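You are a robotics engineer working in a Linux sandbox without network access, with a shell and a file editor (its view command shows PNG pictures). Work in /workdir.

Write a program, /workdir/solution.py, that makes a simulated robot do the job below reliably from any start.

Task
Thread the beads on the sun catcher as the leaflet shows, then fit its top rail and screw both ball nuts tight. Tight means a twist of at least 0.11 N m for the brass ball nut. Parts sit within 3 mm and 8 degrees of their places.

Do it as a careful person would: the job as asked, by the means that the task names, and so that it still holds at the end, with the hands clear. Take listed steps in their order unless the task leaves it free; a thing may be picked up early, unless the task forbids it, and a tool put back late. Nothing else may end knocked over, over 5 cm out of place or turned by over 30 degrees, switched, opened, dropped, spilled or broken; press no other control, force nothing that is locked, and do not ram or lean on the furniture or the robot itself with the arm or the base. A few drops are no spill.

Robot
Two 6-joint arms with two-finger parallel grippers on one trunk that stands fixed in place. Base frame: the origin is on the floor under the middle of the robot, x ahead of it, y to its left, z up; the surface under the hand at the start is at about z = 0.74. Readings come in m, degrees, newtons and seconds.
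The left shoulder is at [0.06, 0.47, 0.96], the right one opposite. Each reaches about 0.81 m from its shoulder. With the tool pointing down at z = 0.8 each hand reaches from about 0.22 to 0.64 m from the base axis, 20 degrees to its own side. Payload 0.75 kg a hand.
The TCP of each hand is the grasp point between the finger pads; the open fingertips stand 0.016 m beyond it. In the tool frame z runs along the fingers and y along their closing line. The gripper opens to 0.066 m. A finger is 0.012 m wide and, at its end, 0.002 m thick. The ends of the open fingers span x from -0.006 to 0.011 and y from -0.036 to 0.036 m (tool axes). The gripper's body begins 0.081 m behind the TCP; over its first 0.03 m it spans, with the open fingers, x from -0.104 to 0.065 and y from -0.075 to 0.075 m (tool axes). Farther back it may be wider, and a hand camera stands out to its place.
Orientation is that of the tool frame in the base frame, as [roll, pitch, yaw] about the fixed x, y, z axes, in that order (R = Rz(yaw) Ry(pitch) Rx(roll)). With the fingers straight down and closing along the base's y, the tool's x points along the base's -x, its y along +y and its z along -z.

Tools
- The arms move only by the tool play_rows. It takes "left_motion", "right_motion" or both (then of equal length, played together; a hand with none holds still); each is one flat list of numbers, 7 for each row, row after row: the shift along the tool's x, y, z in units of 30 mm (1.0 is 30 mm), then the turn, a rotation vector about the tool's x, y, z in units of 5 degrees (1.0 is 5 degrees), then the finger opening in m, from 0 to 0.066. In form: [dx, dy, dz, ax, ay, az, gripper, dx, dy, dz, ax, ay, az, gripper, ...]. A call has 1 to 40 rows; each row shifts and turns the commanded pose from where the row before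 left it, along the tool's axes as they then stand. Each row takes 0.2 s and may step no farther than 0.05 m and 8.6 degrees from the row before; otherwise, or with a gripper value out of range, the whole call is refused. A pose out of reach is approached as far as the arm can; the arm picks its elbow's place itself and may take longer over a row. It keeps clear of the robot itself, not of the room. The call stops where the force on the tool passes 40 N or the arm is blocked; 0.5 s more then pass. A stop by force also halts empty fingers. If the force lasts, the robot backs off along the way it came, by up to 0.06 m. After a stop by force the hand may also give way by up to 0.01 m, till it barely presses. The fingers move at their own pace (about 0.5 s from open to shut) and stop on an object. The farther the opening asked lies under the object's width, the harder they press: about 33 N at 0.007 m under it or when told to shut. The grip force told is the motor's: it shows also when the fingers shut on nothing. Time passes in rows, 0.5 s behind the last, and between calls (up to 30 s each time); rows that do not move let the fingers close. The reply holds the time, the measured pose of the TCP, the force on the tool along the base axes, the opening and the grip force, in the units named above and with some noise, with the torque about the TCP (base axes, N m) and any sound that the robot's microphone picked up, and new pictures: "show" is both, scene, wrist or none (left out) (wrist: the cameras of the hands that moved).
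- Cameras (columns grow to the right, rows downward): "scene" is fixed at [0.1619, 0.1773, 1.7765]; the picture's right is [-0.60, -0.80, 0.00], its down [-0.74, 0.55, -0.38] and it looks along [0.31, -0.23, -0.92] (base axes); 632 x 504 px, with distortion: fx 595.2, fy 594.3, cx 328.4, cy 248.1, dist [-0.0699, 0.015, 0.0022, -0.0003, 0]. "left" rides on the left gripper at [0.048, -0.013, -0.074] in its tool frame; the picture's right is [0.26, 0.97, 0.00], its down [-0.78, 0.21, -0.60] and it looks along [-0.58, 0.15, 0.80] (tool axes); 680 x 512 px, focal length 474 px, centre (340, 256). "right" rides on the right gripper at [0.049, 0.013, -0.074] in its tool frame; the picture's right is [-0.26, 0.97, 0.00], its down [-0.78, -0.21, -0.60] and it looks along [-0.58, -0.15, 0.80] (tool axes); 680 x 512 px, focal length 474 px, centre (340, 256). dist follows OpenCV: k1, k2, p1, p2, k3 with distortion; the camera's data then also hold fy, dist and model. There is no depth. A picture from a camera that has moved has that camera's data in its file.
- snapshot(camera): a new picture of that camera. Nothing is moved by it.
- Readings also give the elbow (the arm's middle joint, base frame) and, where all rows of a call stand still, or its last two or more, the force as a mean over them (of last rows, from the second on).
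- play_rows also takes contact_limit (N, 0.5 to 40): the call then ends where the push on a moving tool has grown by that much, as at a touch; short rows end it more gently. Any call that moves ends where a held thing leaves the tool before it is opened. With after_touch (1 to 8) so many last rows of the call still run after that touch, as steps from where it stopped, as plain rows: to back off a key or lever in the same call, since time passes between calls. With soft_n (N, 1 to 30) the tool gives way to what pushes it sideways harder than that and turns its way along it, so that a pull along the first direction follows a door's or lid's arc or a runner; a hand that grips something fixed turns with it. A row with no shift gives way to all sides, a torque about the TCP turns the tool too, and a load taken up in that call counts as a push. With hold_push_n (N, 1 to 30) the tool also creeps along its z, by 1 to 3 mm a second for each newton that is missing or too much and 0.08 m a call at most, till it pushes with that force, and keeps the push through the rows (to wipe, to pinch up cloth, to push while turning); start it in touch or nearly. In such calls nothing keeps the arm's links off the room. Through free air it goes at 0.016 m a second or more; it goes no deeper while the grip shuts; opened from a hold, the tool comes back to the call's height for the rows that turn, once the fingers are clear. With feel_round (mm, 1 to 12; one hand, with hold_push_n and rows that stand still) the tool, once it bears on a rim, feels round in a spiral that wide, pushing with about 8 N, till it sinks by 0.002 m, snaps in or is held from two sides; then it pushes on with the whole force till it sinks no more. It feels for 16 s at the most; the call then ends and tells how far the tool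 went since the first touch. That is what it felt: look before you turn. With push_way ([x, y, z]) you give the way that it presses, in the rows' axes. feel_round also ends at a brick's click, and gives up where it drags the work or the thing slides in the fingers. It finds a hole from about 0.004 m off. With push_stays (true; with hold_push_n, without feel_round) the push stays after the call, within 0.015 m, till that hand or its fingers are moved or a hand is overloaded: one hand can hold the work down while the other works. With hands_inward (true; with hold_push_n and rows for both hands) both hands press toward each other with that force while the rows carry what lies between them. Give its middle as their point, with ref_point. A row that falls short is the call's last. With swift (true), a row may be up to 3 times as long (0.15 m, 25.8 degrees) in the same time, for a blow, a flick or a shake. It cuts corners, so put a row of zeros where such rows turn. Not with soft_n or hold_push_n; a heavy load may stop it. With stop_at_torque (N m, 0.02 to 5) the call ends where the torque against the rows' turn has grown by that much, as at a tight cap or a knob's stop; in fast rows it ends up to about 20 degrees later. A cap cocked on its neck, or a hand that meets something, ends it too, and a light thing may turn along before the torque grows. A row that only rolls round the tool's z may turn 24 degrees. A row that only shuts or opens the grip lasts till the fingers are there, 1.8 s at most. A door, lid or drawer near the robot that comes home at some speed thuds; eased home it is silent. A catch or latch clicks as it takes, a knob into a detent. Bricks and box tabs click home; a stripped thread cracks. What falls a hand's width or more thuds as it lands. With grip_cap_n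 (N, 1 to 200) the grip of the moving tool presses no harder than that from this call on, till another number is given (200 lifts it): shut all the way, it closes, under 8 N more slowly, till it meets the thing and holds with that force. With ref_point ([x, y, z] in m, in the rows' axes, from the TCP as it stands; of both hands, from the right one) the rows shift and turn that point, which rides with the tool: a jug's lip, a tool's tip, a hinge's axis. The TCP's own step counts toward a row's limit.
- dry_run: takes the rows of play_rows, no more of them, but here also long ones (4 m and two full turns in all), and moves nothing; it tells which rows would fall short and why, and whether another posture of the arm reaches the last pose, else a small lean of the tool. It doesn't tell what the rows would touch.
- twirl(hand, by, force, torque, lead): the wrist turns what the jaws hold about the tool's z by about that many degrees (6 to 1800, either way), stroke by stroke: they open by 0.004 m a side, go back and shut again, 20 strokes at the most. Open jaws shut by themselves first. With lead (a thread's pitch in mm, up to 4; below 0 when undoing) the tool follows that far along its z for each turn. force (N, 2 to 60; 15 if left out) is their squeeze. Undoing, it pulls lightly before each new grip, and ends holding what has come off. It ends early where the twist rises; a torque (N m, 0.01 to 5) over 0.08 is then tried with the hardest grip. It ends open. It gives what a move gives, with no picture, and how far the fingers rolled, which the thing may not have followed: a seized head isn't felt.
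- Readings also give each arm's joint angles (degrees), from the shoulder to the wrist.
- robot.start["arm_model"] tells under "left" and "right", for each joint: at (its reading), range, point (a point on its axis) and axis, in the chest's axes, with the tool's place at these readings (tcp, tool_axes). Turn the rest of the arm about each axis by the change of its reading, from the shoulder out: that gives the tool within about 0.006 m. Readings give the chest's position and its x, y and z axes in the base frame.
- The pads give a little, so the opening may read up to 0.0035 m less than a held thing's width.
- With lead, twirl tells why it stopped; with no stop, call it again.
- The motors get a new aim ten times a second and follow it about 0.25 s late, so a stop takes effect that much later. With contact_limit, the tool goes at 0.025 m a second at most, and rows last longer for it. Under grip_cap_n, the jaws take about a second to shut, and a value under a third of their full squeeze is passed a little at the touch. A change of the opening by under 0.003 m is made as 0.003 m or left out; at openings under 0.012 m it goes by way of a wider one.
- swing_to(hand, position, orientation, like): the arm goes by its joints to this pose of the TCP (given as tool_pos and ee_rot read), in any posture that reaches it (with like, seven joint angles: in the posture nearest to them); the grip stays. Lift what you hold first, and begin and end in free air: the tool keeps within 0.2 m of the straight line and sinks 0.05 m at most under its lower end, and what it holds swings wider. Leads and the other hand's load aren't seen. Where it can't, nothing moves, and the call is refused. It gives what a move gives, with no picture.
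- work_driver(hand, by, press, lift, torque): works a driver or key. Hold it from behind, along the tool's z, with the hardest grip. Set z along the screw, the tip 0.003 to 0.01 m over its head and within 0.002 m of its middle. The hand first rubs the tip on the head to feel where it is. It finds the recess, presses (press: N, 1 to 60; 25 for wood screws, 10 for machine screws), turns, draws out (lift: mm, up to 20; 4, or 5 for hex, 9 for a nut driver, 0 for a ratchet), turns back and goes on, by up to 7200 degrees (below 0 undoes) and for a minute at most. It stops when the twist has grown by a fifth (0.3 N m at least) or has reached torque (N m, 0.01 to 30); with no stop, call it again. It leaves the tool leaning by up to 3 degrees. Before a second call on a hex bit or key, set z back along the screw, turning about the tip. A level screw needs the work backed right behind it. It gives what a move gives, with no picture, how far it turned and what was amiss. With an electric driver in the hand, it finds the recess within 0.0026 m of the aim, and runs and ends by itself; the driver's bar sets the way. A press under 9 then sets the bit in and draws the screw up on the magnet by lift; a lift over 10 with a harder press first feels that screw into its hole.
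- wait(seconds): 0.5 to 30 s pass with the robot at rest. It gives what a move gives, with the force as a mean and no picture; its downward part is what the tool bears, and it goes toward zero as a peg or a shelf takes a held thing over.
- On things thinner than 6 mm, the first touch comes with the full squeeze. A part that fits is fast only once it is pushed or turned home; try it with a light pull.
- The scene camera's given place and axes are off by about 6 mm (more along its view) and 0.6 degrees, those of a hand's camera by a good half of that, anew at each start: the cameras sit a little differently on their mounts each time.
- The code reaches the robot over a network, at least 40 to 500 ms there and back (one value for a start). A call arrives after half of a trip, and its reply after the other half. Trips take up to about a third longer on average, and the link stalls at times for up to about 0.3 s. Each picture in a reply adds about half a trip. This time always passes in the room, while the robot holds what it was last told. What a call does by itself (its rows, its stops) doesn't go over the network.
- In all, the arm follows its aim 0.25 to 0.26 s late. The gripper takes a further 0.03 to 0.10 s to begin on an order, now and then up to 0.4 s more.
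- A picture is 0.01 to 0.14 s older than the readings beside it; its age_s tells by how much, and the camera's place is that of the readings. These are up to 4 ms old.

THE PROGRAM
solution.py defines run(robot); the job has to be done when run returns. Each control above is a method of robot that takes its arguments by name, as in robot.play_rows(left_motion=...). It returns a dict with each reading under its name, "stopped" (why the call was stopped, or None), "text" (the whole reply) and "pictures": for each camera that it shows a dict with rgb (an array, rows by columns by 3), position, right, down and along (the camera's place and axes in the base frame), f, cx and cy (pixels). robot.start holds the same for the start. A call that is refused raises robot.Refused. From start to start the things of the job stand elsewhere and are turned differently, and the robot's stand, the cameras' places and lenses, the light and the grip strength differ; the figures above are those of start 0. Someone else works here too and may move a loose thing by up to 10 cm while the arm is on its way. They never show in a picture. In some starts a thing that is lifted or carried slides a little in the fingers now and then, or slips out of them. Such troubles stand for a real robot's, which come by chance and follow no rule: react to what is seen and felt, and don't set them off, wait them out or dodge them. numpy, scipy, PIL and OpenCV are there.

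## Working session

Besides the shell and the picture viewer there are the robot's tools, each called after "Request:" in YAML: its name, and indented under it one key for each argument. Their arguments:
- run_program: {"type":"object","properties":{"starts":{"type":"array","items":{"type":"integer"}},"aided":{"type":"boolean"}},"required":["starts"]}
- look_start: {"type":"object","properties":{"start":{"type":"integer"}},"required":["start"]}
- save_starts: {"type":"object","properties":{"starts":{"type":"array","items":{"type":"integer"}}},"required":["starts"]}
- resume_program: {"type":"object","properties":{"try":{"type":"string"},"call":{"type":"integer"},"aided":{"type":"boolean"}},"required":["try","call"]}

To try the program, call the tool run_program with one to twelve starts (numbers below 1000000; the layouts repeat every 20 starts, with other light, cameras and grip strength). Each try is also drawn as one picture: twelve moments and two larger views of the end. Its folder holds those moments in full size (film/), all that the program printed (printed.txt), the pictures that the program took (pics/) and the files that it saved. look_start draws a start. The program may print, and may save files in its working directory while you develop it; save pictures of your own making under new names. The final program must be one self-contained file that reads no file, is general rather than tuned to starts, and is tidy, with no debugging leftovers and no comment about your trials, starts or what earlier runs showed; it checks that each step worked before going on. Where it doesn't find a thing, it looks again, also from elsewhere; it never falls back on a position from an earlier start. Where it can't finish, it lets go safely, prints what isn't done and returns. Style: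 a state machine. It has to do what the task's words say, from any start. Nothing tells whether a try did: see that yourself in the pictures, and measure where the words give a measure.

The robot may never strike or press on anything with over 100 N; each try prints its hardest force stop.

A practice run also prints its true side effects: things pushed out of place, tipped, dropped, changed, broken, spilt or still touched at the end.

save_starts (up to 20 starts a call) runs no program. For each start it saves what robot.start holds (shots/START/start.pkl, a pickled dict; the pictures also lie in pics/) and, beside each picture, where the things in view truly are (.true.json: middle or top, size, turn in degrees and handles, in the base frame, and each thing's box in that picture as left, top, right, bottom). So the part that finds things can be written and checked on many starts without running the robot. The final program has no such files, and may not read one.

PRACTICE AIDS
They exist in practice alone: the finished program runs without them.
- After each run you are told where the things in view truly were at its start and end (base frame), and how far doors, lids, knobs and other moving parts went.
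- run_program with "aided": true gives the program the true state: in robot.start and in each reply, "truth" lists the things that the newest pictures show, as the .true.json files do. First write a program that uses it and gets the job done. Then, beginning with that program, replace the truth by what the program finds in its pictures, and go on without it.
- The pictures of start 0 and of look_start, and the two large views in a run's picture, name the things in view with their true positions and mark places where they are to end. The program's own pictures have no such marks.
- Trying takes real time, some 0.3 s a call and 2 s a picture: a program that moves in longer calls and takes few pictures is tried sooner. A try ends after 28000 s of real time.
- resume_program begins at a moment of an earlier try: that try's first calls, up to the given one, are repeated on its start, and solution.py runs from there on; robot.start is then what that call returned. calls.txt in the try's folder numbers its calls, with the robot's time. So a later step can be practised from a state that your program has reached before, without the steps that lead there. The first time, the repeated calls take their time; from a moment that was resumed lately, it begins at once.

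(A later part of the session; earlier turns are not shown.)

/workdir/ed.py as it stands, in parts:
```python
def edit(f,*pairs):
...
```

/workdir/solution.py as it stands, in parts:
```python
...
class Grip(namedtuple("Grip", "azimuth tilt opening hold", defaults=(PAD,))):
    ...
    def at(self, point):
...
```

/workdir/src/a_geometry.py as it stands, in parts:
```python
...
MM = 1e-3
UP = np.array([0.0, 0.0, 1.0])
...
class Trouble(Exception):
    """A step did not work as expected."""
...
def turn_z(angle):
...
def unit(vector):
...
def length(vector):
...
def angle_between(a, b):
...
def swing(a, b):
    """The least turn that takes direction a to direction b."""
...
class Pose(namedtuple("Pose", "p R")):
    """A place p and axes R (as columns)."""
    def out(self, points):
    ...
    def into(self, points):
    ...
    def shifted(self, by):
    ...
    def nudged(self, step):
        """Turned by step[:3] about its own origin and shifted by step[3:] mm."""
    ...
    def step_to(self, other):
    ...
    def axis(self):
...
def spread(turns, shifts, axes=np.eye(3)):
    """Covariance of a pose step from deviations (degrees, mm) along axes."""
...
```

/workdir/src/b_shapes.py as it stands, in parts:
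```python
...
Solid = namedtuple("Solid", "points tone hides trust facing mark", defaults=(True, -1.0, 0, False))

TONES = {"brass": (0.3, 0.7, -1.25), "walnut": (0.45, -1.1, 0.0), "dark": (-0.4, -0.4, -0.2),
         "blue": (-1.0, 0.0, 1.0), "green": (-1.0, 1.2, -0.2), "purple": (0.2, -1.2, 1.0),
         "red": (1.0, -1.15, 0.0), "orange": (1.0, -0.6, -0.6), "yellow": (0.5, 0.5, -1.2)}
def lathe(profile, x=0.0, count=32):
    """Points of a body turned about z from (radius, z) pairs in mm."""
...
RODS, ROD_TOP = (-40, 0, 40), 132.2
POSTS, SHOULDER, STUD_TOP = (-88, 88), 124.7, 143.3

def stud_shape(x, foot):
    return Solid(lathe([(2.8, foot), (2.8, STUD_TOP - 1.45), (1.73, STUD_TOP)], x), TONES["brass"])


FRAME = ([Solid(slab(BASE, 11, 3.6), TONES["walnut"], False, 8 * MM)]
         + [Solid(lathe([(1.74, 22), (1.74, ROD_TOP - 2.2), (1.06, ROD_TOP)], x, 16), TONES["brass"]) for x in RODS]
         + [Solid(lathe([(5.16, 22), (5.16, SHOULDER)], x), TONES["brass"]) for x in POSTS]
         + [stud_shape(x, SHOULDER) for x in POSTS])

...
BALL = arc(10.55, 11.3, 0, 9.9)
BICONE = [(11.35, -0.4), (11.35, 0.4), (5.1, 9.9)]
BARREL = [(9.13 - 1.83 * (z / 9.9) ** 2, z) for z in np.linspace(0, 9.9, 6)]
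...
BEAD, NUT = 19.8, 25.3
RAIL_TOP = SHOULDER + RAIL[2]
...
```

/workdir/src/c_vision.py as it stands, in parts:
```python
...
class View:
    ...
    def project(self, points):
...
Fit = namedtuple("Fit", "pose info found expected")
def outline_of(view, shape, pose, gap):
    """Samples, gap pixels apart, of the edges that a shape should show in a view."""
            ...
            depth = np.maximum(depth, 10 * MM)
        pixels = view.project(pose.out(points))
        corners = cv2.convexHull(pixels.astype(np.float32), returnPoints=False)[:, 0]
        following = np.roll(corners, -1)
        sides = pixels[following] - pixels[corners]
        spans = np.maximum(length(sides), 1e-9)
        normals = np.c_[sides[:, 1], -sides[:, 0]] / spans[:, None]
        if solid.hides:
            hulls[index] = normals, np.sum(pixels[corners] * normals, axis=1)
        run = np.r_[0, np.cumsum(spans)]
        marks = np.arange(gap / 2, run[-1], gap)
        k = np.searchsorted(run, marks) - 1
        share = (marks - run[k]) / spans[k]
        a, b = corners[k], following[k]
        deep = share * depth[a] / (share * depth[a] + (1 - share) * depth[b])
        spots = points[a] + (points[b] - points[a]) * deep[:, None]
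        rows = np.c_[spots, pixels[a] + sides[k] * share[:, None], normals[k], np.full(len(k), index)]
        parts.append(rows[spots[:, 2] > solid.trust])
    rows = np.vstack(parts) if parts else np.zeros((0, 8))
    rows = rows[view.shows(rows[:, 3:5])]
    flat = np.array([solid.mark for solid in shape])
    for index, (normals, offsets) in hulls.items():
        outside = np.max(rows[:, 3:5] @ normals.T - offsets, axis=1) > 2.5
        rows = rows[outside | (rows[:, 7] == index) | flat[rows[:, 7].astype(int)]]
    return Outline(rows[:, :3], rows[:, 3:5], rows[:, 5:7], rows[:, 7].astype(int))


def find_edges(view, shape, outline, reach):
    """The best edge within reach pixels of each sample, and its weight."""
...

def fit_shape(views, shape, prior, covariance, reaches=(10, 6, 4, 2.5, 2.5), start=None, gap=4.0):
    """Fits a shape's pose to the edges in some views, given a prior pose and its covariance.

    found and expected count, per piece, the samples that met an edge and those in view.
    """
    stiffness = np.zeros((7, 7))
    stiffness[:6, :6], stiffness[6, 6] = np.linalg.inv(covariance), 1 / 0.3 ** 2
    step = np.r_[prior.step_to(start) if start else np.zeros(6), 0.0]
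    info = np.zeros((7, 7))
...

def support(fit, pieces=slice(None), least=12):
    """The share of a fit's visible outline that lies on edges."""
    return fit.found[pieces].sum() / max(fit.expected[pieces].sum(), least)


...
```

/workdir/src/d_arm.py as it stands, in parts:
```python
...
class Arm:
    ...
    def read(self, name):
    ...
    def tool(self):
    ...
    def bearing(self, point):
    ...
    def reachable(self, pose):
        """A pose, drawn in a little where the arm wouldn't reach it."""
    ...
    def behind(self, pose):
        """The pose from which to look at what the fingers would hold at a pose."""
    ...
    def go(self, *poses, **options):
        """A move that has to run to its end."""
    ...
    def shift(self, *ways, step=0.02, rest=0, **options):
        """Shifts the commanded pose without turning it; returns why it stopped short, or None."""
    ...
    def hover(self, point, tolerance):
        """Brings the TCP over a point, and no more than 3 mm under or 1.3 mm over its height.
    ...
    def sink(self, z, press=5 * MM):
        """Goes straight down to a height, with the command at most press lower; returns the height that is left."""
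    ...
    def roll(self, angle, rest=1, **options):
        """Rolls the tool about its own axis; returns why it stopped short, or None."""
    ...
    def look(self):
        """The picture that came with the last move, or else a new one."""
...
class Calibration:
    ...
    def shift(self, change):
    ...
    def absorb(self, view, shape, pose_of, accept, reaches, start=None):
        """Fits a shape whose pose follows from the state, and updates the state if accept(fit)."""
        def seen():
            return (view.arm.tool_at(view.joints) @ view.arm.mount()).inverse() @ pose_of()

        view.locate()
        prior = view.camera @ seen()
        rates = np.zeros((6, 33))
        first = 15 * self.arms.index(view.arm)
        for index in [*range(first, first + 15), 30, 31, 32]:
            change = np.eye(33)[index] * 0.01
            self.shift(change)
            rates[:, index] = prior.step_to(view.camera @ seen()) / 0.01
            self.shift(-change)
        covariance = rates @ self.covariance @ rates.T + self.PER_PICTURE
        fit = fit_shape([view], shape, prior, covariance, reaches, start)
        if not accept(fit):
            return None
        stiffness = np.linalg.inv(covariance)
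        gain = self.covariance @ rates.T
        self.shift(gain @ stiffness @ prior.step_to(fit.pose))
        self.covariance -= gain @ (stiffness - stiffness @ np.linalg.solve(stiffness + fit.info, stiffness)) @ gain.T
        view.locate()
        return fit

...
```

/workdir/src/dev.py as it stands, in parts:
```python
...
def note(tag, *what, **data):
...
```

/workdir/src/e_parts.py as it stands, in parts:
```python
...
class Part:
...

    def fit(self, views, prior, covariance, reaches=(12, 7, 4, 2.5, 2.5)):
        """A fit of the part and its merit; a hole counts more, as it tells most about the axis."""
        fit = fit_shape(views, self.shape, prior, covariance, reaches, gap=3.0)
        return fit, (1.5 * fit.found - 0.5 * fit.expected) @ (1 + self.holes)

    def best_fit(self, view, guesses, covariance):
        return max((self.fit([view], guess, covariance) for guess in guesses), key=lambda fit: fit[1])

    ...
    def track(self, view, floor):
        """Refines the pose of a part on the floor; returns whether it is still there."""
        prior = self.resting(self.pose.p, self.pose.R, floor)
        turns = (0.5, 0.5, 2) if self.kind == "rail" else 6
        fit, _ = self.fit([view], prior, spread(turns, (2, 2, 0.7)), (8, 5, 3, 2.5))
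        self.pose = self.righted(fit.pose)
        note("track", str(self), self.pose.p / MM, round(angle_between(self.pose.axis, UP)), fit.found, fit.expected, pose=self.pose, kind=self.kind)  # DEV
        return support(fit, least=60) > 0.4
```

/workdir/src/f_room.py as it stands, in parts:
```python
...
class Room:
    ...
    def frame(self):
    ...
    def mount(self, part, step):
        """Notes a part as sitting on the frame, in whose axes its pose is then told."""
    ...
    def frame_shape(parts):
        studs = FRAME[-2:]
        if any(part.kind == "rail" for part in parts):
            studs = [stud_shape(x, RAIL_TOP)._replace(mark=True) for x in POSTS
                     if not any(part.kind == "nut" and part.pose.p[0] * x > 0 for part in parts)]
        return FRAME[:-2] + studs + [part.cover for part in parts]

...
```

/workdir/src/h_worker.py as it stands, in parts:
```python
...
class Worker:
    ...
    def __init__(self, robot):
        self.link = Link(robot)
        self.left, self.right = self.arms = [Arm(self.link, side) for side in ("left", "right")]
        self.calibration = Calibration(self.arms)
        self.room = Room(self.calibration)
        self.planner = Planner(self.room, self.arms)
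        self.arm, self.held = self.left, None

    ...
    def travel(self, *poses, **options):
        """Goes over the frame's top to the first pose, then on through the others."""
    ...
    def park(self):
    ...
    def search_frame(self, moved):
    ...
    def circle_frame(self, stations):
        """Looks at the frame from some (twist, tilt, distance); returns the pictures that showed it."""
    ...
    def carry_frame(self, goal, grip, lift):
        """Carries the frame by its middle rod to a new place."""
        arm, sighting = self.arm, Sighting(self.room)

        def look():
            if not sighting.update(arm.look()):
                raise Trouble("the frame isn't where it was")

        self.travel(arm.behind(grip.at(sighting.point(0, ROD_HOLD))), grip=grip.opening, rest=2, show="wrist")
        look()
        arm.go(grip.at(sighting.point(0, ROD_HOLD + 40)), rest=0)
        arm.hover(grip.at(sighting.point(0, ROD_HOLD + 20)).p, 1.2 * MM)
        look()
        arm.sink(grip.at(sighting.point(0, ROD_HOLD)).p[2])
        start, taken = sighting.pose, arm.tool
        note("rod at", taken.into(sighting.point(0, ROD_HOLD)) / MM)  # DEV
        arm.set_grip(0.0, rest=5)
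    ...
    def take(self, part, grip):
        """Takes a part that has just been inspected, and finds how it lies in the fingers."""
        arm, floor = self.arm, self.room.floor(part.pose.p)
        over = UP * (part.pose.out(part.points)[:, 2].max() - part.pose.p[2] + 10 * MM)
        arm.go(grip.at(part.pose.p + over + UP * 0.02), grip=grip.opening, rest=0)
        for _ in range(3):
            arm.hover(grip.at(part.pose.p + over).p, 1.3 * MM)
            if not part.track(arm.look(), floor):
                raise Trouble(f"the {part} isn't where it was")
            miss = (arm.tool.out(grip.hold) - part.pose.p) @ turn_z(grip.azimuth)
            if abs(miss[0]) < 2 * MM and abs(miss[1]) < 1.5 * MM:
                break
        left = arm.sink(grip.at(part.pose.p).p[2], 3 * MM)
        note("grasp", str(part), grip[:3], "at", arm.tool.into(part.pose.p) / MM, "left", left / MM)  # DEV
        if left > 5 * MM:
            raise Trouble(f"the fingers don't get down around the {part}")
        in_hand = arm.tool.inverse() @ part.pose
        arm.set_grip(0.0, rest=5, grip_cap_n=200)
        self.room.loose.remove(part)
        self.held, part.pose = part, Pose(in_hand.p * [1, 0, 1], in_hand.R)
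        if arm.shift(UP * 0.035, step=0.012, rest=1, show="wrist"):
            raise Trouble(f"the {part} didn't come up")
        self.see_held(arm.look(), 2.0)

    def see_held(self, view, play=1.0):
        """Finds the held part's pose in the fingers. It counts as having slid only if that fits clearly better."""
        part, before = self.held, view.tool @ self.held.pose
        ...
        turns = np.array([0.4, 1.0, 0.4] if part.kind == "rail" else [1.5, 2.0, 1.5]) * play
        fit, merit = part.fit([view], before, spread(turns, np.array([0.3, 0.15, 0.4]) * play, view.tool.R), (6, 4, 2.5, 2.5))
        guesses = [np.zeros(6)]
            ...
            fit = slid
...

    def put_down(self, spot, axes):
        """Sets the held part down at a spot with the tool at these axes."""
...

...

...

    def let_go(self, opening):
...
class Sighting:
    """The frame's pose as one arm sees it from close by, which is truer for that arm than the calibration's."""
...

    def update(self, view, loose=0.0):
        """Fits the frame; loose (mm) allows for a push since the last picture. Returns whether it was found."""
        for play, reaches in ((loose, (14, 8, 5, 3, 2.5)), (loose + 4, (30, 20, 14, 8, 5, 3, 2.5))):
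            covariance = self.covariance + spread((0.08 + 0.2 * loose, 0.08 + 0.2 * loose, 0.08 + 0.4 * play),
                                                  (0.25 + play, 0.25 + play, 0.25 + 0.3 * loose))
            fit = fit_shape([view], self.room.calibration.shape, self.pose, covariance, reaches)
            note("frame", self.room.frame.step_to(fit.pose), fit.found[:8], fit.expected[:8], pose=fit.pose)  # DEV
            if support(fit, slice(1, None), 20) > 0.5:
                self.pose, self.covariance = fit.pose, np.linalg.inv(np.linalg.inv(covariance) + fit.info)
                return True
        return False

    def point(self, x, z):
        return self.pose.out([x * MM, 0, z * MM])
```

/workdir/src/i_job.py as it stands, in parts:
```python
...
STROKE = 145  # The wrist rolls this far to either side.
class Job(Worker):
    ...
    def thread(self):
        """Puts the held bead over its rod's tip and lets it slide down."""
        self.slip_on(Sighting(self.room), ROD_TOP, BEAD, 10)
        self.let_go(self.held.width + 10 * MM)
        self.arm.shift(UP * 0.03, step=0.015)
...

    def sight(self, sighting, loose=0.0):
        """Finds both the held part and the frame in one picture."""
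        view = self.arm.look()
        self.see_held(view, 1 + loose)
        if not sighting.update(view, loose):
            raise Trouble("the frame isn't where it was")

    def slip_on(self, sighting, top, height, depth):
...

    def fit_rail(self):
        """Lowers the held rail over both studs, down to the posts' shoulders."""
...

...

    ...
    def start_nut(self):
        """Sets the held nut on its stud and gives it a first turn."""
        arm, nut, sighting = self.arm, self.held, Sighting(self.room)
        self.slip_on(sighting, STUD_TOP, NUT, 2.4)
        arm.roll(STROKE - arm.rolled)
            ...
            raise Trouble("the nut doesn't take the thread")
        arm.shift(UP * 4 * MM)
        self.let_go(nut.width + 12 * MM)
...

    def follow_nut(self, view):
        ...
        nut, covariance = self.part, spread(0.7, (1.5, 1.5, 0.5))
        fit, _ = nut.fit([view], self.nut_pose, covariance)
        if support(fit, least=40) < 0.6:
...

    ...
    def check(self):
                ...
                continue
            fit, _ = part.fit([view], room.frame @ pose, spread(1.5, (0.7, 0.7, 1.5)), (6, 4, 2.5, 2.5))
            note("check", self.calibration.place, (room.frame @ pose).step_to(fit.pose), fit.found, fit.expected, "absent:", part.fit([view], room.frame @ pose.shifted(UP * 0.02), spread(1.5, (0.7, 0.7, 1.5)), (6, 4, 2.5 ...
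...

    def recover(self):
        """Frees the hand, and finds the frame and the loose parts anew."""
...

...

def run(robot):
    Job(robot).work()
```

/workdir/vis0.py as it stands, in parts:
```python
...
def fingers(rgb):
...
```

View /workdir/tmp/a.png

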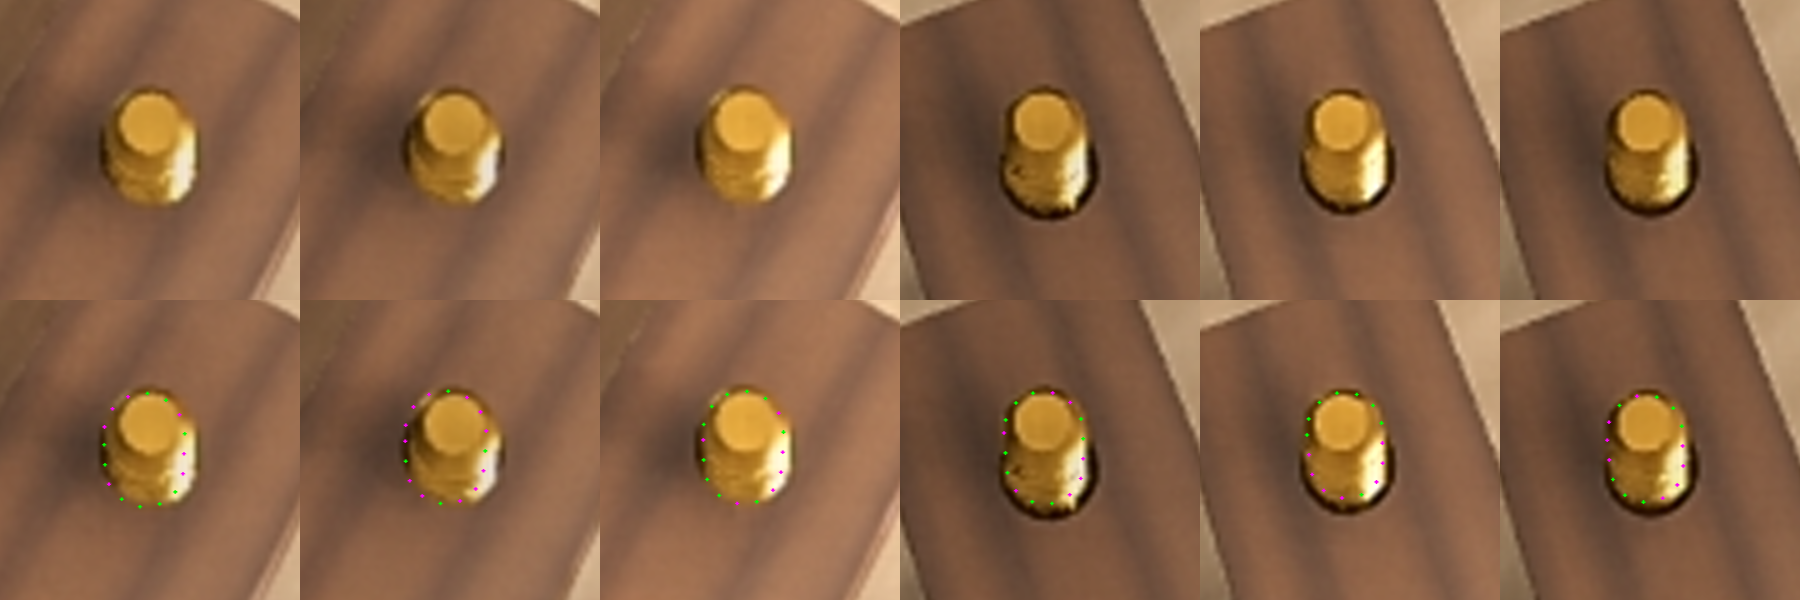

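```bash
cd /workdir && cp -r src tmp/src_020 && python - <<'EOF'
from ed import edit
edit('b_shapes.py',
 ('"dark": (-0.4, -0.4, -0.2),','"dark": (-0.4, -0.4, -0.2), "light": (0.3, 0.7, -0.2),'),
 (("def stud_shape","FRAME = "),'''def stud_shape(x, foot, tone):
    return Solid(lathe([(2.8, foot), (2.8, STUD_TOP - 1.45), (1.73, STUD_TOP)], x), TONES[tone])


'''),
 ("stud_shape(x, SHOULDER) for","stud_shape(x, SHOULDER, \"brass\") for"),
 ("BICONE = [(11.35, -0.4), (11.35, 0.4), (5.1, 9.9)]","BICONE = [(11.3, -0.8), (11.3, 0.8), (5.1, 9.9)]"))
edit('c_vision.py',
 ("hulls[index] = normals, np.sum(pixels[corners] * normals, axis=1)","hulls[index] = normals, np.sum(pixels[corners] * normals, axis=1), depth.min()"),
 (("    flat = np.array([solid.mark","    return Outline"),'''    flat = np.array([solid.mark for solid in shape])
    for index, (normals, offsets, nearest) in hulls.items():
        outside = np.max(rows[:, 3:5] @ normals.T - offsets, axis=1) > 2.5
        in_front = view.camera.into(pose.out(rows[:, :3]))[:, 2] < nearest
        rows = rows[outside | in_front | (rows[:, 7] == index) | flat[rows[:, 7].astype(int)]]
'''),
 (("def fit_shape","def support"),'''def fit_shape(view, shape, prior, covariance, reaches, start=None, gap=4.0):
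    """Fits a shape's pose to the edges in a view, given a prior pose and its covariance.

    found and expected count, per piece, the samples that met an edge and those in view.
    A seventh unknown lets all edges lie a little outside or inside the outline.
    """
    stiffness = np.zeros((7, 7))
    stiffness[:6, :6], stiffness[6, 6] = np.linalg.inv(covariance), 1 / 0.3 ** 2
    step = np.r_[prior.step_to(start) if start else np.zeros(6), 0.0]
    for reach in reaches:
        outline = outline_of(view, shape, prior.nudged(step[:6]), gap)
        if not len(outline.piece):
            return Fit(prior, np.zeros((6, 6)), *np.zeros((2, len(shape))))
        edges, weights = find_edges(view, shape, outline, reach)
        for round_ in range(4):
            pose = prior.nudged(step[:6])
            scale = max(0.7, reach / (1.5 + 1.3 * round_))
            points = pose.out(outline.points)
            local = view.camera.into(points)
            miss = np.sum((view.project(points) - edges) * outline.normals, axis=1) + step[6]
            slope = np.c_[outline.normals, -np.sum(outline.normals * local[:, :2], axis=1) / local[:, 2]]
            slope = slope * (view.focal / local[:, 2:]) @ view.camera.R.T
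            rates = np.c_[np.radians(np.cross(points - pose.p, slope)), slope * MM, np.ones(len(miss))]
            weight = weights / (1 + (miss / scale) ** 2) ** 2 / (1.5 * scale) ** 2
            info = rates.T @ (rates * weight[:, None])
            step -= np.linalg.solve(info + stiffness, rates.T @ (weight * miss) + stiffness @ step)
    info = info[:6, :6] - np.outer(info[:6, 6], info[6, :6]) / (info[6, 6] + stiffness[6, 6])
    found = np.bincount(outline.piece, (weights > 0) & (abs(miss) < 1.3), len(shape))
    return Fit(prior.nudged(step[:6]), info, found, np.bincount(outline.piece, minlength=len(shape)))


'''))
edit('d_arm.py',("fit_shape([view], shape","fit_shape(view, shape"))
edit('e_parts.py',
 (("    def fit(self","    def best_fit"),'''    def fit(self, view, prior, covariance, reaches=(12, 7, 4, 2.5, 2.5)):
        """A fit of the part and its merit; a hole counts more, as it tells most about the axis.

        A small part that looks a little larger than expected is not taken to be nearer.
        """
        doubt = np.r_[0, 0, 0, prior.p - view.camera.p] / MM * (0.003 if self.kind == "rail" else 0.025)
        wider = covariance + np.outer(doubt, doubt)
        fit = fit_shape(view, self.shape, prior, wider, reaches, gap=3.0)
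        pose = prior.nudged(covariance @ np.linalg.solve(wider, prior.step_to(fit.pose)))
        return fit._replace(pose=pose), (1.5 * fit.found - 0.5 * fit.expected) @ (1 + self.holes)

'''),
 ("self.fit([view], guess","self.fit(view, guess"),("self.fit([view], prior","self.fit(view, prior"))
edit('f_room.py',
 (("            studs = [stud_shape(x, RAIL_TOP)","        return FRAME[:-2]"),'''            bare = [x for x in POSTS if not any(part.kind == "nut" and part.pose.p[0] * x > 0 for part in parts)]
            studs = [stud_shape(x, foot, "light")._replace(mark=True, hides=False)
                     for x in bare for foot in (RAIL_TOP,)]
'''))
edit('h_worker.py',
 ("part.fit([view], before","part.fit(view, before"),
 ("        self.arm, self.held = self.left, None","        self.arm, self.held, self.origin = self.left, None, None"),
 ("""        self.room.loose.remove(part)
""","""        self.room.loose.remove(part)
        self.origin = part.pose.p, grip.axes
"""),
 (("    def update(self, view, loose","    def point"),'''    def update(self, view, loose=0.0):
        """Fits what a picture shows of the frame; loose (mm) allows for a push since the last one."""
        for play, reaches in ((loose, (14, 8, 5, 3, 2.5)), (loose + 4, (30, 20, 14, 8, 5, 3, 2.5))):
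            covariance = self.covariance + spread((0.08 + 0.2 * loose, 0.08 + 0.2 * loose, 0.08 + 0.4 * play),
                                                  (0.25 + play, 0.25 + play, 0.25 + 0.3 * loose))
            fit = fit_shape(view, self.room.calibration.shape, self.pose, covariance, reaches, gap=3.0)
            note("frame", self.room.frame.step_to(fit.pose), fit.found[:8], fit.expected[:8], pose=fit.pose, shape=[tuple(s) for s in self.room.calibration.shape])  # DEV
            if fit.expected.sum() < 15:
                return
            if support(fit) > 0.5:
                self.pose, self.covariance = fit.pose, np.linalg.inv(np.linalg.inv(covariance) + fit.info)
                return
        raise Trouble("the frame isn't where it was")

'''),
 (("        arm, sighting = self.arm, Sighting(self.room)\n\n        def look","        self.travel(arm.behind(grip.at(sighting"),"        arm, sighting = self.arm, Sighting(self.room)\n"),
 ("        look()\n","        sighting.update(arm.look())\n"),
 ("    def put_down(self",'''    def sight(self, sighting, loose=0.0):
        """Finds both the held part and the frame in one picture."""
        view = self.arm.look()
        self.see_held(view, 1 + loose)
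        sighting.update(view, loose)

    def put_down(self'''))
s=open('src/h_worker.py').read()
s+='''

class Insertion:
    """Brings the hole of the held bead or nut onto the rod or stud at x. Places on the frame are in mm."""

    def __init__(self, worker, x, axes):
        self.worker, self.arm, self.part, self.x, self.axes = worker, worker.arm, worker.held, x, axes
        self.top, self.height = (STUD_TOP, NUT) if self.part.kind == "nut" else (ROD_TOP, BEAD)
        self.sighting = Sighting(worker.room)

    @property
    def mouth(self):
        """The lower end of the hole, in the tool's axes."""
        return self.part.pose.out([0, 0, -self.height / 2 * MM])

    @property
    def lean(self):
        return angle_between(self.arm.tool.R @ self.part.pose.axis, UP)

    def miss(self):
        """Where the mouth is, from the tip, in mm."""
        return (self.arm.tool.out(self.mouth) - self.sighting.point(self.x, self.top)) / MM

    def tool_over(self, gap, aside=0.0):
        """The tool pose that holds the part upright with its mouth a gap above the tip."""
        axes = swing(self.axes @ self.part.pose.axis, UP) @ self.axes
        if angle_between(axes[:, 2], self.axes[:, 2]) > (4 if self.part.kind == "nut" else 16):
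            raise Trouble(f"the {self.part} has turned in the fingers")
        return Pose(self.sighting.point(self.x + aside, self.top + gap) - axes @ self.mouth, axes)

    def look_beside(self, side, go, loose=0.0):
        """Looks at the tip where the picture isn't hidden by the part or the fingers."""
        pose = self.tool_over(32)
        camera = pose @ self.arm.mount()
        ray, tip = camera.R @ [0.17 * side, -0.36, 1], self.sighting.point(self.x, self.top) - camera.p
        go(self.arm.reachable(pose.shifted(tip - ray * tip[2] / ray[2])), rest=3, show="wrist")
        self.worker.sight(self.sighting, loose)

    def take_up(self, gap):
        """Lowers the part's known place along the camera's line of sight, where a touch showed a gap (mm) too much."""
        ray = unit(self.part.pose.p - self.arm.mount().p)
        self.part.pose = self.part.pose.shifted(ray * gap * MM / -(self.arm.tool.R @ ray)[2])

    def feel_rail(self):
        """Sets the nut on the rail for a moment, which tells how far it stands out of the fingers."""
        arm, aside = self.arm, -22 * np.sign(self.x)
        arm.go(self.tool_over(22, aside), rest=0)
        arm.hover(self.tool_over(RAIL_TOP - self.top + 4, aside).p, 2 * MM)
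        arm.shift(-UP * (self.miss()[2] + self.top - RAIL_TOP + 6) * MM, step=0.003)
        note("felt", self.miss()[2] + self.top - RAIL_TOP, arm.read("contact_force"))  # DEV
        self.take_up(np.clip(self.miss()[2] + self.top - RAIL_TOP, -3, 3))
        arm.shift(UP * 0.03, step=0.012)

    def slip_on(self, depth):
        """Lowers the part by depth (mm) over the tip, trying again where it lands on its rim."""
        arm = self.arm
        self.look_beside(-1, self.worker.travel)
        self.look_beside(1, arm.go)
        if self.part.kind == "nut":
            self.feel_rail()
        arm.go(self.tool_over(22), rest=0)
        for attempt in range(12):
            arm.hover(self.sighting.point(self.x, self.top + 3.5) - arm.tool.R @ self.mouth, 0.65 * MM)
            self.worker.sight(self.sighting)
            note("over", self.miss() @ turn_z(arm.bearing(arm.tool.p)), "lean", self.lean)  # DEV
            if self.lean > 3:
                arm.shift(UP * 0.02)
                arm.go(self.tool_over(22), rest=0)
            elif length(self.miss()[:2]) < 0.9:
                if self.lower(depth):
                    return
                arm.shift(UP * 0.03, step=0.012)
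                self.look_beside((-1) ** attempt, arm.go, 1.5)
                arm.go(self.tool_over(22), rest=0)
        raise Trouble(f"the {self.part} doesn't go on")

    def lower(self, depth):
        """Goes down onto the tip; returns whether the tip has entered the hole."""
        arm = self.arm
        arm.shift(-UP * (self.miss()[2] + 5.5) * MM, step=0.003)
        gap = self.miss()[2]
        note("touch", self.miss() @ turn_z(arm.bearing(arm.tool.p)), arm.read("contact_force"))  # DEV
        if gap < -2 and depth > 5:
            arm.sink(arm.tool.p[2] - (gap + depth) * MM, 6 * MM)
        self.worker.sight(self.sighting, 0.7)
        note("in", self.miss() @ turn_z(arm.bearing(arm.tool.p)), self.lean, arm.read("contact_force"))  # DEV
        if length(self.miss()[:2]) < 3 and self.miss()[2] < -0.55 * depth:
            return True
        self.take_up(np.clip(gap - 0.3, 0, 2))
        return False
'''
open('src/h_worker.py','w').write(s)
edit('f_room.py',('''            studs = [stud_shape(x, foot, "light")._replace(mark=True, hides=False)
                     for x in bare for foot in (RAIL_TOP,)]
''','''            studs = [stud_shape(x, RAIL_TOP, "light")._replace(mark=True) for x in bare]
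'''))
edit('i_job.py',
 ("        self.slip_on(Sighting(self.room), ROD_TOP, BEAD, 10)\n","        Insertion(self, self.step.x, self.grip.axes).slip_on(10)\n"),
 (("    def sight(self","    def fit_rail"),""),
 (("        arm, nut, sighting = self.arm, self.held, Sighting(self.room)\n        self.slip_on","        arm.shift(UP * 4 * MM)"),'''        arm, nut, insertion = self.arm, self.held, Insertion(self, self.step.x, self.grip.axes)
        insertion.slip_on(2.2)
        arm.roll(STROKE - arm.rolled)
        note("started", insertion.miss(), arm.read("contact_force"))  # DEV
'''),
 ("nut.fit([view], self","nut.fit(view, self"),("part.fit([view], room","part.fit(view, room"),
 (("    def recover","def run(robot)"),'''    def free_hand(self):
        """Puts a held part back where it came from, or else lets go of whatever is between the fingers."""
        arm = self.arm
        if self.held and arm.opening > self.held.width - 7 * MM:
            arm.shift(UP * 0.03, step=0.01)
            self.put_down(*self.origin)
        else:
            self.let_go(min(max(arm.opening, 0.02) + 0.01, arm.WIDE))
            arm.shift(UP * 0.03, step=0.01)

    def recover(self):
        """Frees the hand, and finds the frame and the loose parts anew."""
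        self.free_hand()
        self.search_frame(moved=True)
        self.circle_frame(((35, 25, 0.25), (-35, 25, 0.25)))
        return self.survey

    def finish(self):
        """Takes the hands away and tells what isn't done."""
        self.free_hand()
        self.park()
        missing = [f"{step.kind} at {step.x} mm" for stage in self.todo for step in stage]
        print("Not done: " + ", ".join(missing) if missing else "The sun catcher is assembled.")


'''))
edit('b_shapes.py',('''"light": (0.3, 0.7, -0.2),''','''
         "light": (0.3, 0.7, -0.2),'''))
EOF
sed -i 's/(-0.4, -0.4, -0.2), $/(-0.4, -0.4, -0.2),/' src/b_shapes.py; python build.py dev layers=1; grep -n "check" runs/020_start*/notes.txt | grep -v state | cut -c1-220
```

```text
2050 lines
runs/020_start0/notes.txt:141:[250 488s] check [340.2  -89.28 -85.35] [-0.26 -0.21 -0.02 -0.02 -0.19 -0.56] [34.  0.  3.  0.] [40.  0.  9.  0.] absent: [2. 0. 2. 0.]
runs/020_start0/notes.txt:187:[302 579s] check [339.66 -88.47 -85.26] [-0.37 -0.08 -0.02  0.32 -0.05  0.24] [30.  3.  0.] [43. 10.  0.] absent: [1. 4. 0.]
runs/020_start0/notes.txt:213:[329 628s] check [339.35 -88.37 -85.24] [-0.09 -0.1  -0.02  0.14  0.27 -0.88] [27.  3.  0.] [39.  9.  0.] absent: [3. 2. 0.]
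runs/020_start0/notes.txt:255:[386 760s] check [340.08 -89.04 -85.27] [-0.11 -0.77  0.33 -0.26  0.79  0.08] [117.   4.   7.   6.   6.   8.] [156.  12.  19.  10.  11.  13.] absent: [16.  0.  4.  1.  0.  0.]
runs/020_start5/notes.txt:42:[92 179s] check [350.63 -62.39 -29.44] [-0.17 -0.06 -0.01 -0.39  0.2  -0.22] [33.  0.  4.  0.] [41.  0.  9.  0.] absent: [0. 0. 4. 0.]
runs/020_start5/notes.txt:145:[222 395s] check [346.35 -59.51 -30.89] [-0.29 -0.01  0.01 -0.11  0.02 -0.57] [38.  2.  0.] [43. 10.  0.] absent: [3. 3. 0.]
runs/020_start5/notes.txt:181:[254 447s] check [346.69 -58.54 -30.22] [-0.2  -0.06 -0.    0.43  0.07  0.34] [27.  4.  0.] [39.  8.  0.] absent: [4. 0. 0.]
runs/020_start5/notes.txt:203:[277 497s] check [346.83 -58.32 -30.22] [ 1.48 -0.9   0.3   0.31  0.03  0.64] [72.  0.  8.  8.  7.  9.] [115.   0.  13.  12.  12.  11.] absent: [8. 0. 4. 0. 0. 0.]
```

Request:
run_program:
  starts: [0,5,8]
  aided: true

```text
start 0: the program ran to its end; ended at 1278 s after 604 calls; force stops 0; side effects: none; picture: runs/021_start0/film.png
truly, at the start (base frame, m): sun catcher frame middle [0.582, -0.07, 0.812], turned -94.0 degrees; big blue round bead middle [0.572, 0.186, 0.755], turned 157.0 degrees; big green bicone bead middle [0.449, 0.019, 0.75], turned -25.0 degrees; big yellow round bead middle [0.455, -0.215, 0.75], turned 106.0 degrees; big red barrel bead middle [0.544, -0.284, 0.755], turned 140.0 degrees; big purple bicone bead middle [0.421, 0.113, 0.75], turned -84.0 degrees; big green bicone bead middle [0.416, -0.409, 0.755], turned -36.0 degrees; big yellow round bead middle [0.416, 0.268, 0.75], turned -57.0 degrees; big orange round bead middle [0.522, -0.349, 0.755], turned -44.0 degrees; big blue round bead middle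 [0.52, 0.137, 0.755], turned 141.0 degrees; big red barrel bead middle [0.544, -0.206, 0.75], turned -89.0 degrees; big blue round bead middle [0.47, 0.156, 0.755], turned 36.0 degrees; big green bicone bead middle [0.456, 0.328, 0.75], turned 50.0 degrees; big yellow round bead middle [0.54, 0.073, 0.75], turned 1.0 degrees; big red barrel bead middle [0.488, 0.28, 0.755], turned -90.0 degrees; big purple bicone bead middle [0.473, -0.442, 0.755], turned -26.0 degrees
truly, at the end (base frame, m): sun catcher frame middle [0.338, -0.1, 0.812], turned -91.0 degrees; big blue round bead middle [0.338, -0.139, 0.772], turned 162.0 degrees; big green bicone bead middle [0.449, 0.019, 0.75], turned -25.0 degrees; big yellow round bead middle [0.455, -0.215, 0.75], turned 106.0 degrees; big red barrel bead middle [0.544, -0.284, 0.755], turned 140.0 degrees; big purple bicone bead middle [0.421, 0.113, 0.75], turned -84.0 degrees; big green bicone bead middle [0.416, -0.41, 0.755], turned -36.0 degrees; big yellow round bead middle [0.416, 0.268, 0.75], turned -57.0 degrees; big orange round bead middle [0.522, -0.349, 0.755], turned -44.0 degrees; big blue round bead middle [0.34, -0.06, 0.772], turned 93.0 degrees; big red barrel bead middle [0.544, -0.206, 0.75], turned -89.0 degrees; big blue round bead middle [0.469, 0.156, 0.755], turned 36.0 degrees; big green bicone bead middle [0.339, -0.099, 0.772], turned -145.0 degrees; big yellow round bead middle [0.54, 0.073, 0.75], turned 1.0 degrees; big red barrel bead middle [0.488, 0.28, 0.755], turned -90.0 degrees; big purple bicone bead middle [0.473, -0.442, 0.755], turned -26.0 degrees
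Setback: the nut isn't to be seen on its stud.
Setback: the frame isn't to be seen.
The sun catcher is assembled.
cpu 33 calls 605

start 5: the program ran to its end; ended at 1044 s after 522 calls; force stops 0; side effects: none; picture: runs/021_start5/film.png
truly, at the start (base frame, m): sun catcher frame middle [0.379, -0.097, 0.812], turned -162.0 degrees; big blue round bead middle [0.45, 0.198, 0.755], turned 84.0 degrees; big green bicone bead middle [0.358, 0.146, 0.755], turned -58.0 degrees; big yellow round bead middle [0.324, -0.21, 0.75], turned -81.0 degrees; big red barrel bead middle [0.457, -0.33, 0.755], turned -19.0 degrees; big purple bicone bead middle [0.418, 0.131, 0.755], turned -90.0 degrees; big green bicone bead middle [0.359, -0.43, 0.755], turned 180.0 degrees; big yellow round bead middle [0.464, 0.286, 0.755], turned 12.0 degrees; big orange round bead middle [0.408, -0.31, 0.755], turned -17.0 degrees; big blue round bead middle [0.396, 0.194, 0.755], turned 115.0 degrees; big red barrel bead middle [0.333, -0.273, 0.755], turned -148.0 degrees; big blue round bead middle [0.374, 0.044, 0.75], turned 39.0 degrees; big green bicone bead middle [0.482, 0.33, 0.75], turned 10.0 degrees; big yellow round bead middle [0.455, 0.15, 0.755], turned -6.0 degrees; big red barrel bead middle [0.404, 0.289, 0.755], turned -127.0 degrees; big purple bicone bead middle [0.28, -0.259, 0.75], turned 66.0 degrees
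truly, at the end (base frame, m): sun catcher frame middle [0.349, -0.059, 0.812], turned 154.0 degrees; big blue round bead middle [0.385, -0.077, 0.772], turned -59.0 degrees; big green bicone bead middle [0.358, 0.146, 0.755], turned -58.0 degrees; big yellow round bead middle [0.324, -0.21, 0.75], turned -81.0 degrees; big red barrel bead middle [0.457, -0.33, 0.755], turned -19.0 degrees; big purple bicone bead middle [0.418, 0.131, 0.755], turned -90.0 degrees; big green bicone bead middle [0.349, -0.059, 0.772], turned 159.0 degrees; big yellow round bead middle [0.464, 0.286, 0.755], turned 12.0 degrees; big orange round bead middle [0.408, -0.31, 0.755], turned -17.0 degrees; big blue round bead middle [0.313, -0.041, 0.772], turned -144.0 degrees; big red barrel bead middle [0.333, -0.273, 0.755], turned -148.0 degrees; big blue round bead middle [0.374, 0.044, 0.75], turned 39.0 degrees; big green bicone bead middle [0.482, 0.33, 0.75], turned 10.0 degrees; big yellow round bead middle [0.455, 0.15, 0.755], turned -6.0 degrees; big red barrel bead middle [0.404, 0.289, 0.755], turned -127.0 degrees; big purple bicone bead middle [0.28, -0.259, 0.75], turned 66.0 degrees
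Setback: the nut didn't come up.
Setback: the nut has turned in the fingers.
Setback: the nut can't be got at.
Setback: the nut can't be got at.
Setback: the nut can't be got at.
Setback: the nut can't be got at.
Setback: the nut can't be got at.
Not done: nut at 88 mm, twist at -88 mm, twist at 88 mm
cpu 34 calls 523

start 8: the program ran to its end; ended at 874 s after 423 calls; force stops 0; side effects: none; picture: runs/021_start8/film.png
truly, at the start (base frame, m): sun catcher frame middle [0.376, -0.048, 0.812], turned 11.0 degrees; big blue round bead middle [0.437, 0.121, 0.75], turned -87.0 degrees; big green bicone bead middle [0.391, 0.124, 0.75], turned -180.0 degrees; big yellow round bead middle [0.373, -0.216, 0.755], turned 172.0 degrees; big red barrel bead middle [0.329, -0.212, 0.755], turned 39.0 degrees; big purple bicone bead middle [0.323, 0.125, 0.75], turned -17.0 degrees; big green bicone bead middle [0.426, -0.338, 0.755], turned -116.0 degrees; big yellow round bead middle [0.517, 0.381, 0.75], turned -65.0 degrees; big orange round bead middle [0.449, -0.234, 0.755], turned -172.0 degrees; big blue round bead middle [0.408, 0.254, 0.755], turned -153.0 degrees; big red barrel bead middle [0.344, -0.154, 0.75], turned -47.0 degrees; big blue round bead middle [0.467, 0.248, 0.755], turned -90.0 degrees; big green bicone bead middle [0.316, 0.272, 0.75], turned -89.0 degrees; big yellow round bead middle [0.458, 0.205, 0.755], turned -166.0 degrees; big red barrel bead middle [0.316, 0.38, 0.75], turned 119.0 degrees; big purple bicone bead middle [0.452, -0.392, 0.755], turned -107.0 degrees
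truly, at the end (base frame, m): sun catcher frame middle [0.343, -0.052, 0.812], turned -16.0 degrees; big blue round bead middle [0.437, 0.121, 0.75], turned -87.0 degrees; big green bicone bead middle [0.391, 0.124, 0.75], turned -180.0 degrees; big yellow round bead middle [0.373, -0.216, 0.755], turned 172.0 degrees; big red barrel bead middle [0.329, -0.212, 0.755], turned 39.0 degrees; big purple bicone bead middle [0.323, 0.125, 0.75], turned -17.0 degrees; big green bicone bead middle [0.426, -0.338, 0.755], turned -116.0 degrees; big yellow round bead middle [0.517, 0.381, 0.75], turned -65.0 degrees; big orange round bead middle [0.449, -0.234, 0.755], turned -172.0 degrees; big blue round bead middle [0.305, -0.041, 0.772], turned -59.0 degrees; big red barrel bead middle [0.344, -0.154, 0.75], turned -47.0 degrees; big blue round bead middle [0.382, -0.062, 0.772], turned -12.0 degrees; big green bicone bead middle [0.343, -0.052, 0.772], turned 82.0 degrees; big yellow round bead middle [0.458, 0.205, 0.755], turned -166.0 degrees; big red barrel bead middle [0.316, 0.38, 0.75], turned 119.0 degrees; big purple bicone bead middle [0.452, -0.392, 0.755], turned -107.0 degrees
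Setback: the nut can't be got at.
Setback: the nut can't be got at.
Setback: the nut can't be got at.
Setback: the nut can't be got at.
Setback: the nut can't be got at.
Setback: the nut can't be got at.
Not done: nut at -88 mm, nut at 88 mm, twist at -88 mm, twist at 88 mm
cpu 38 calls 424
```

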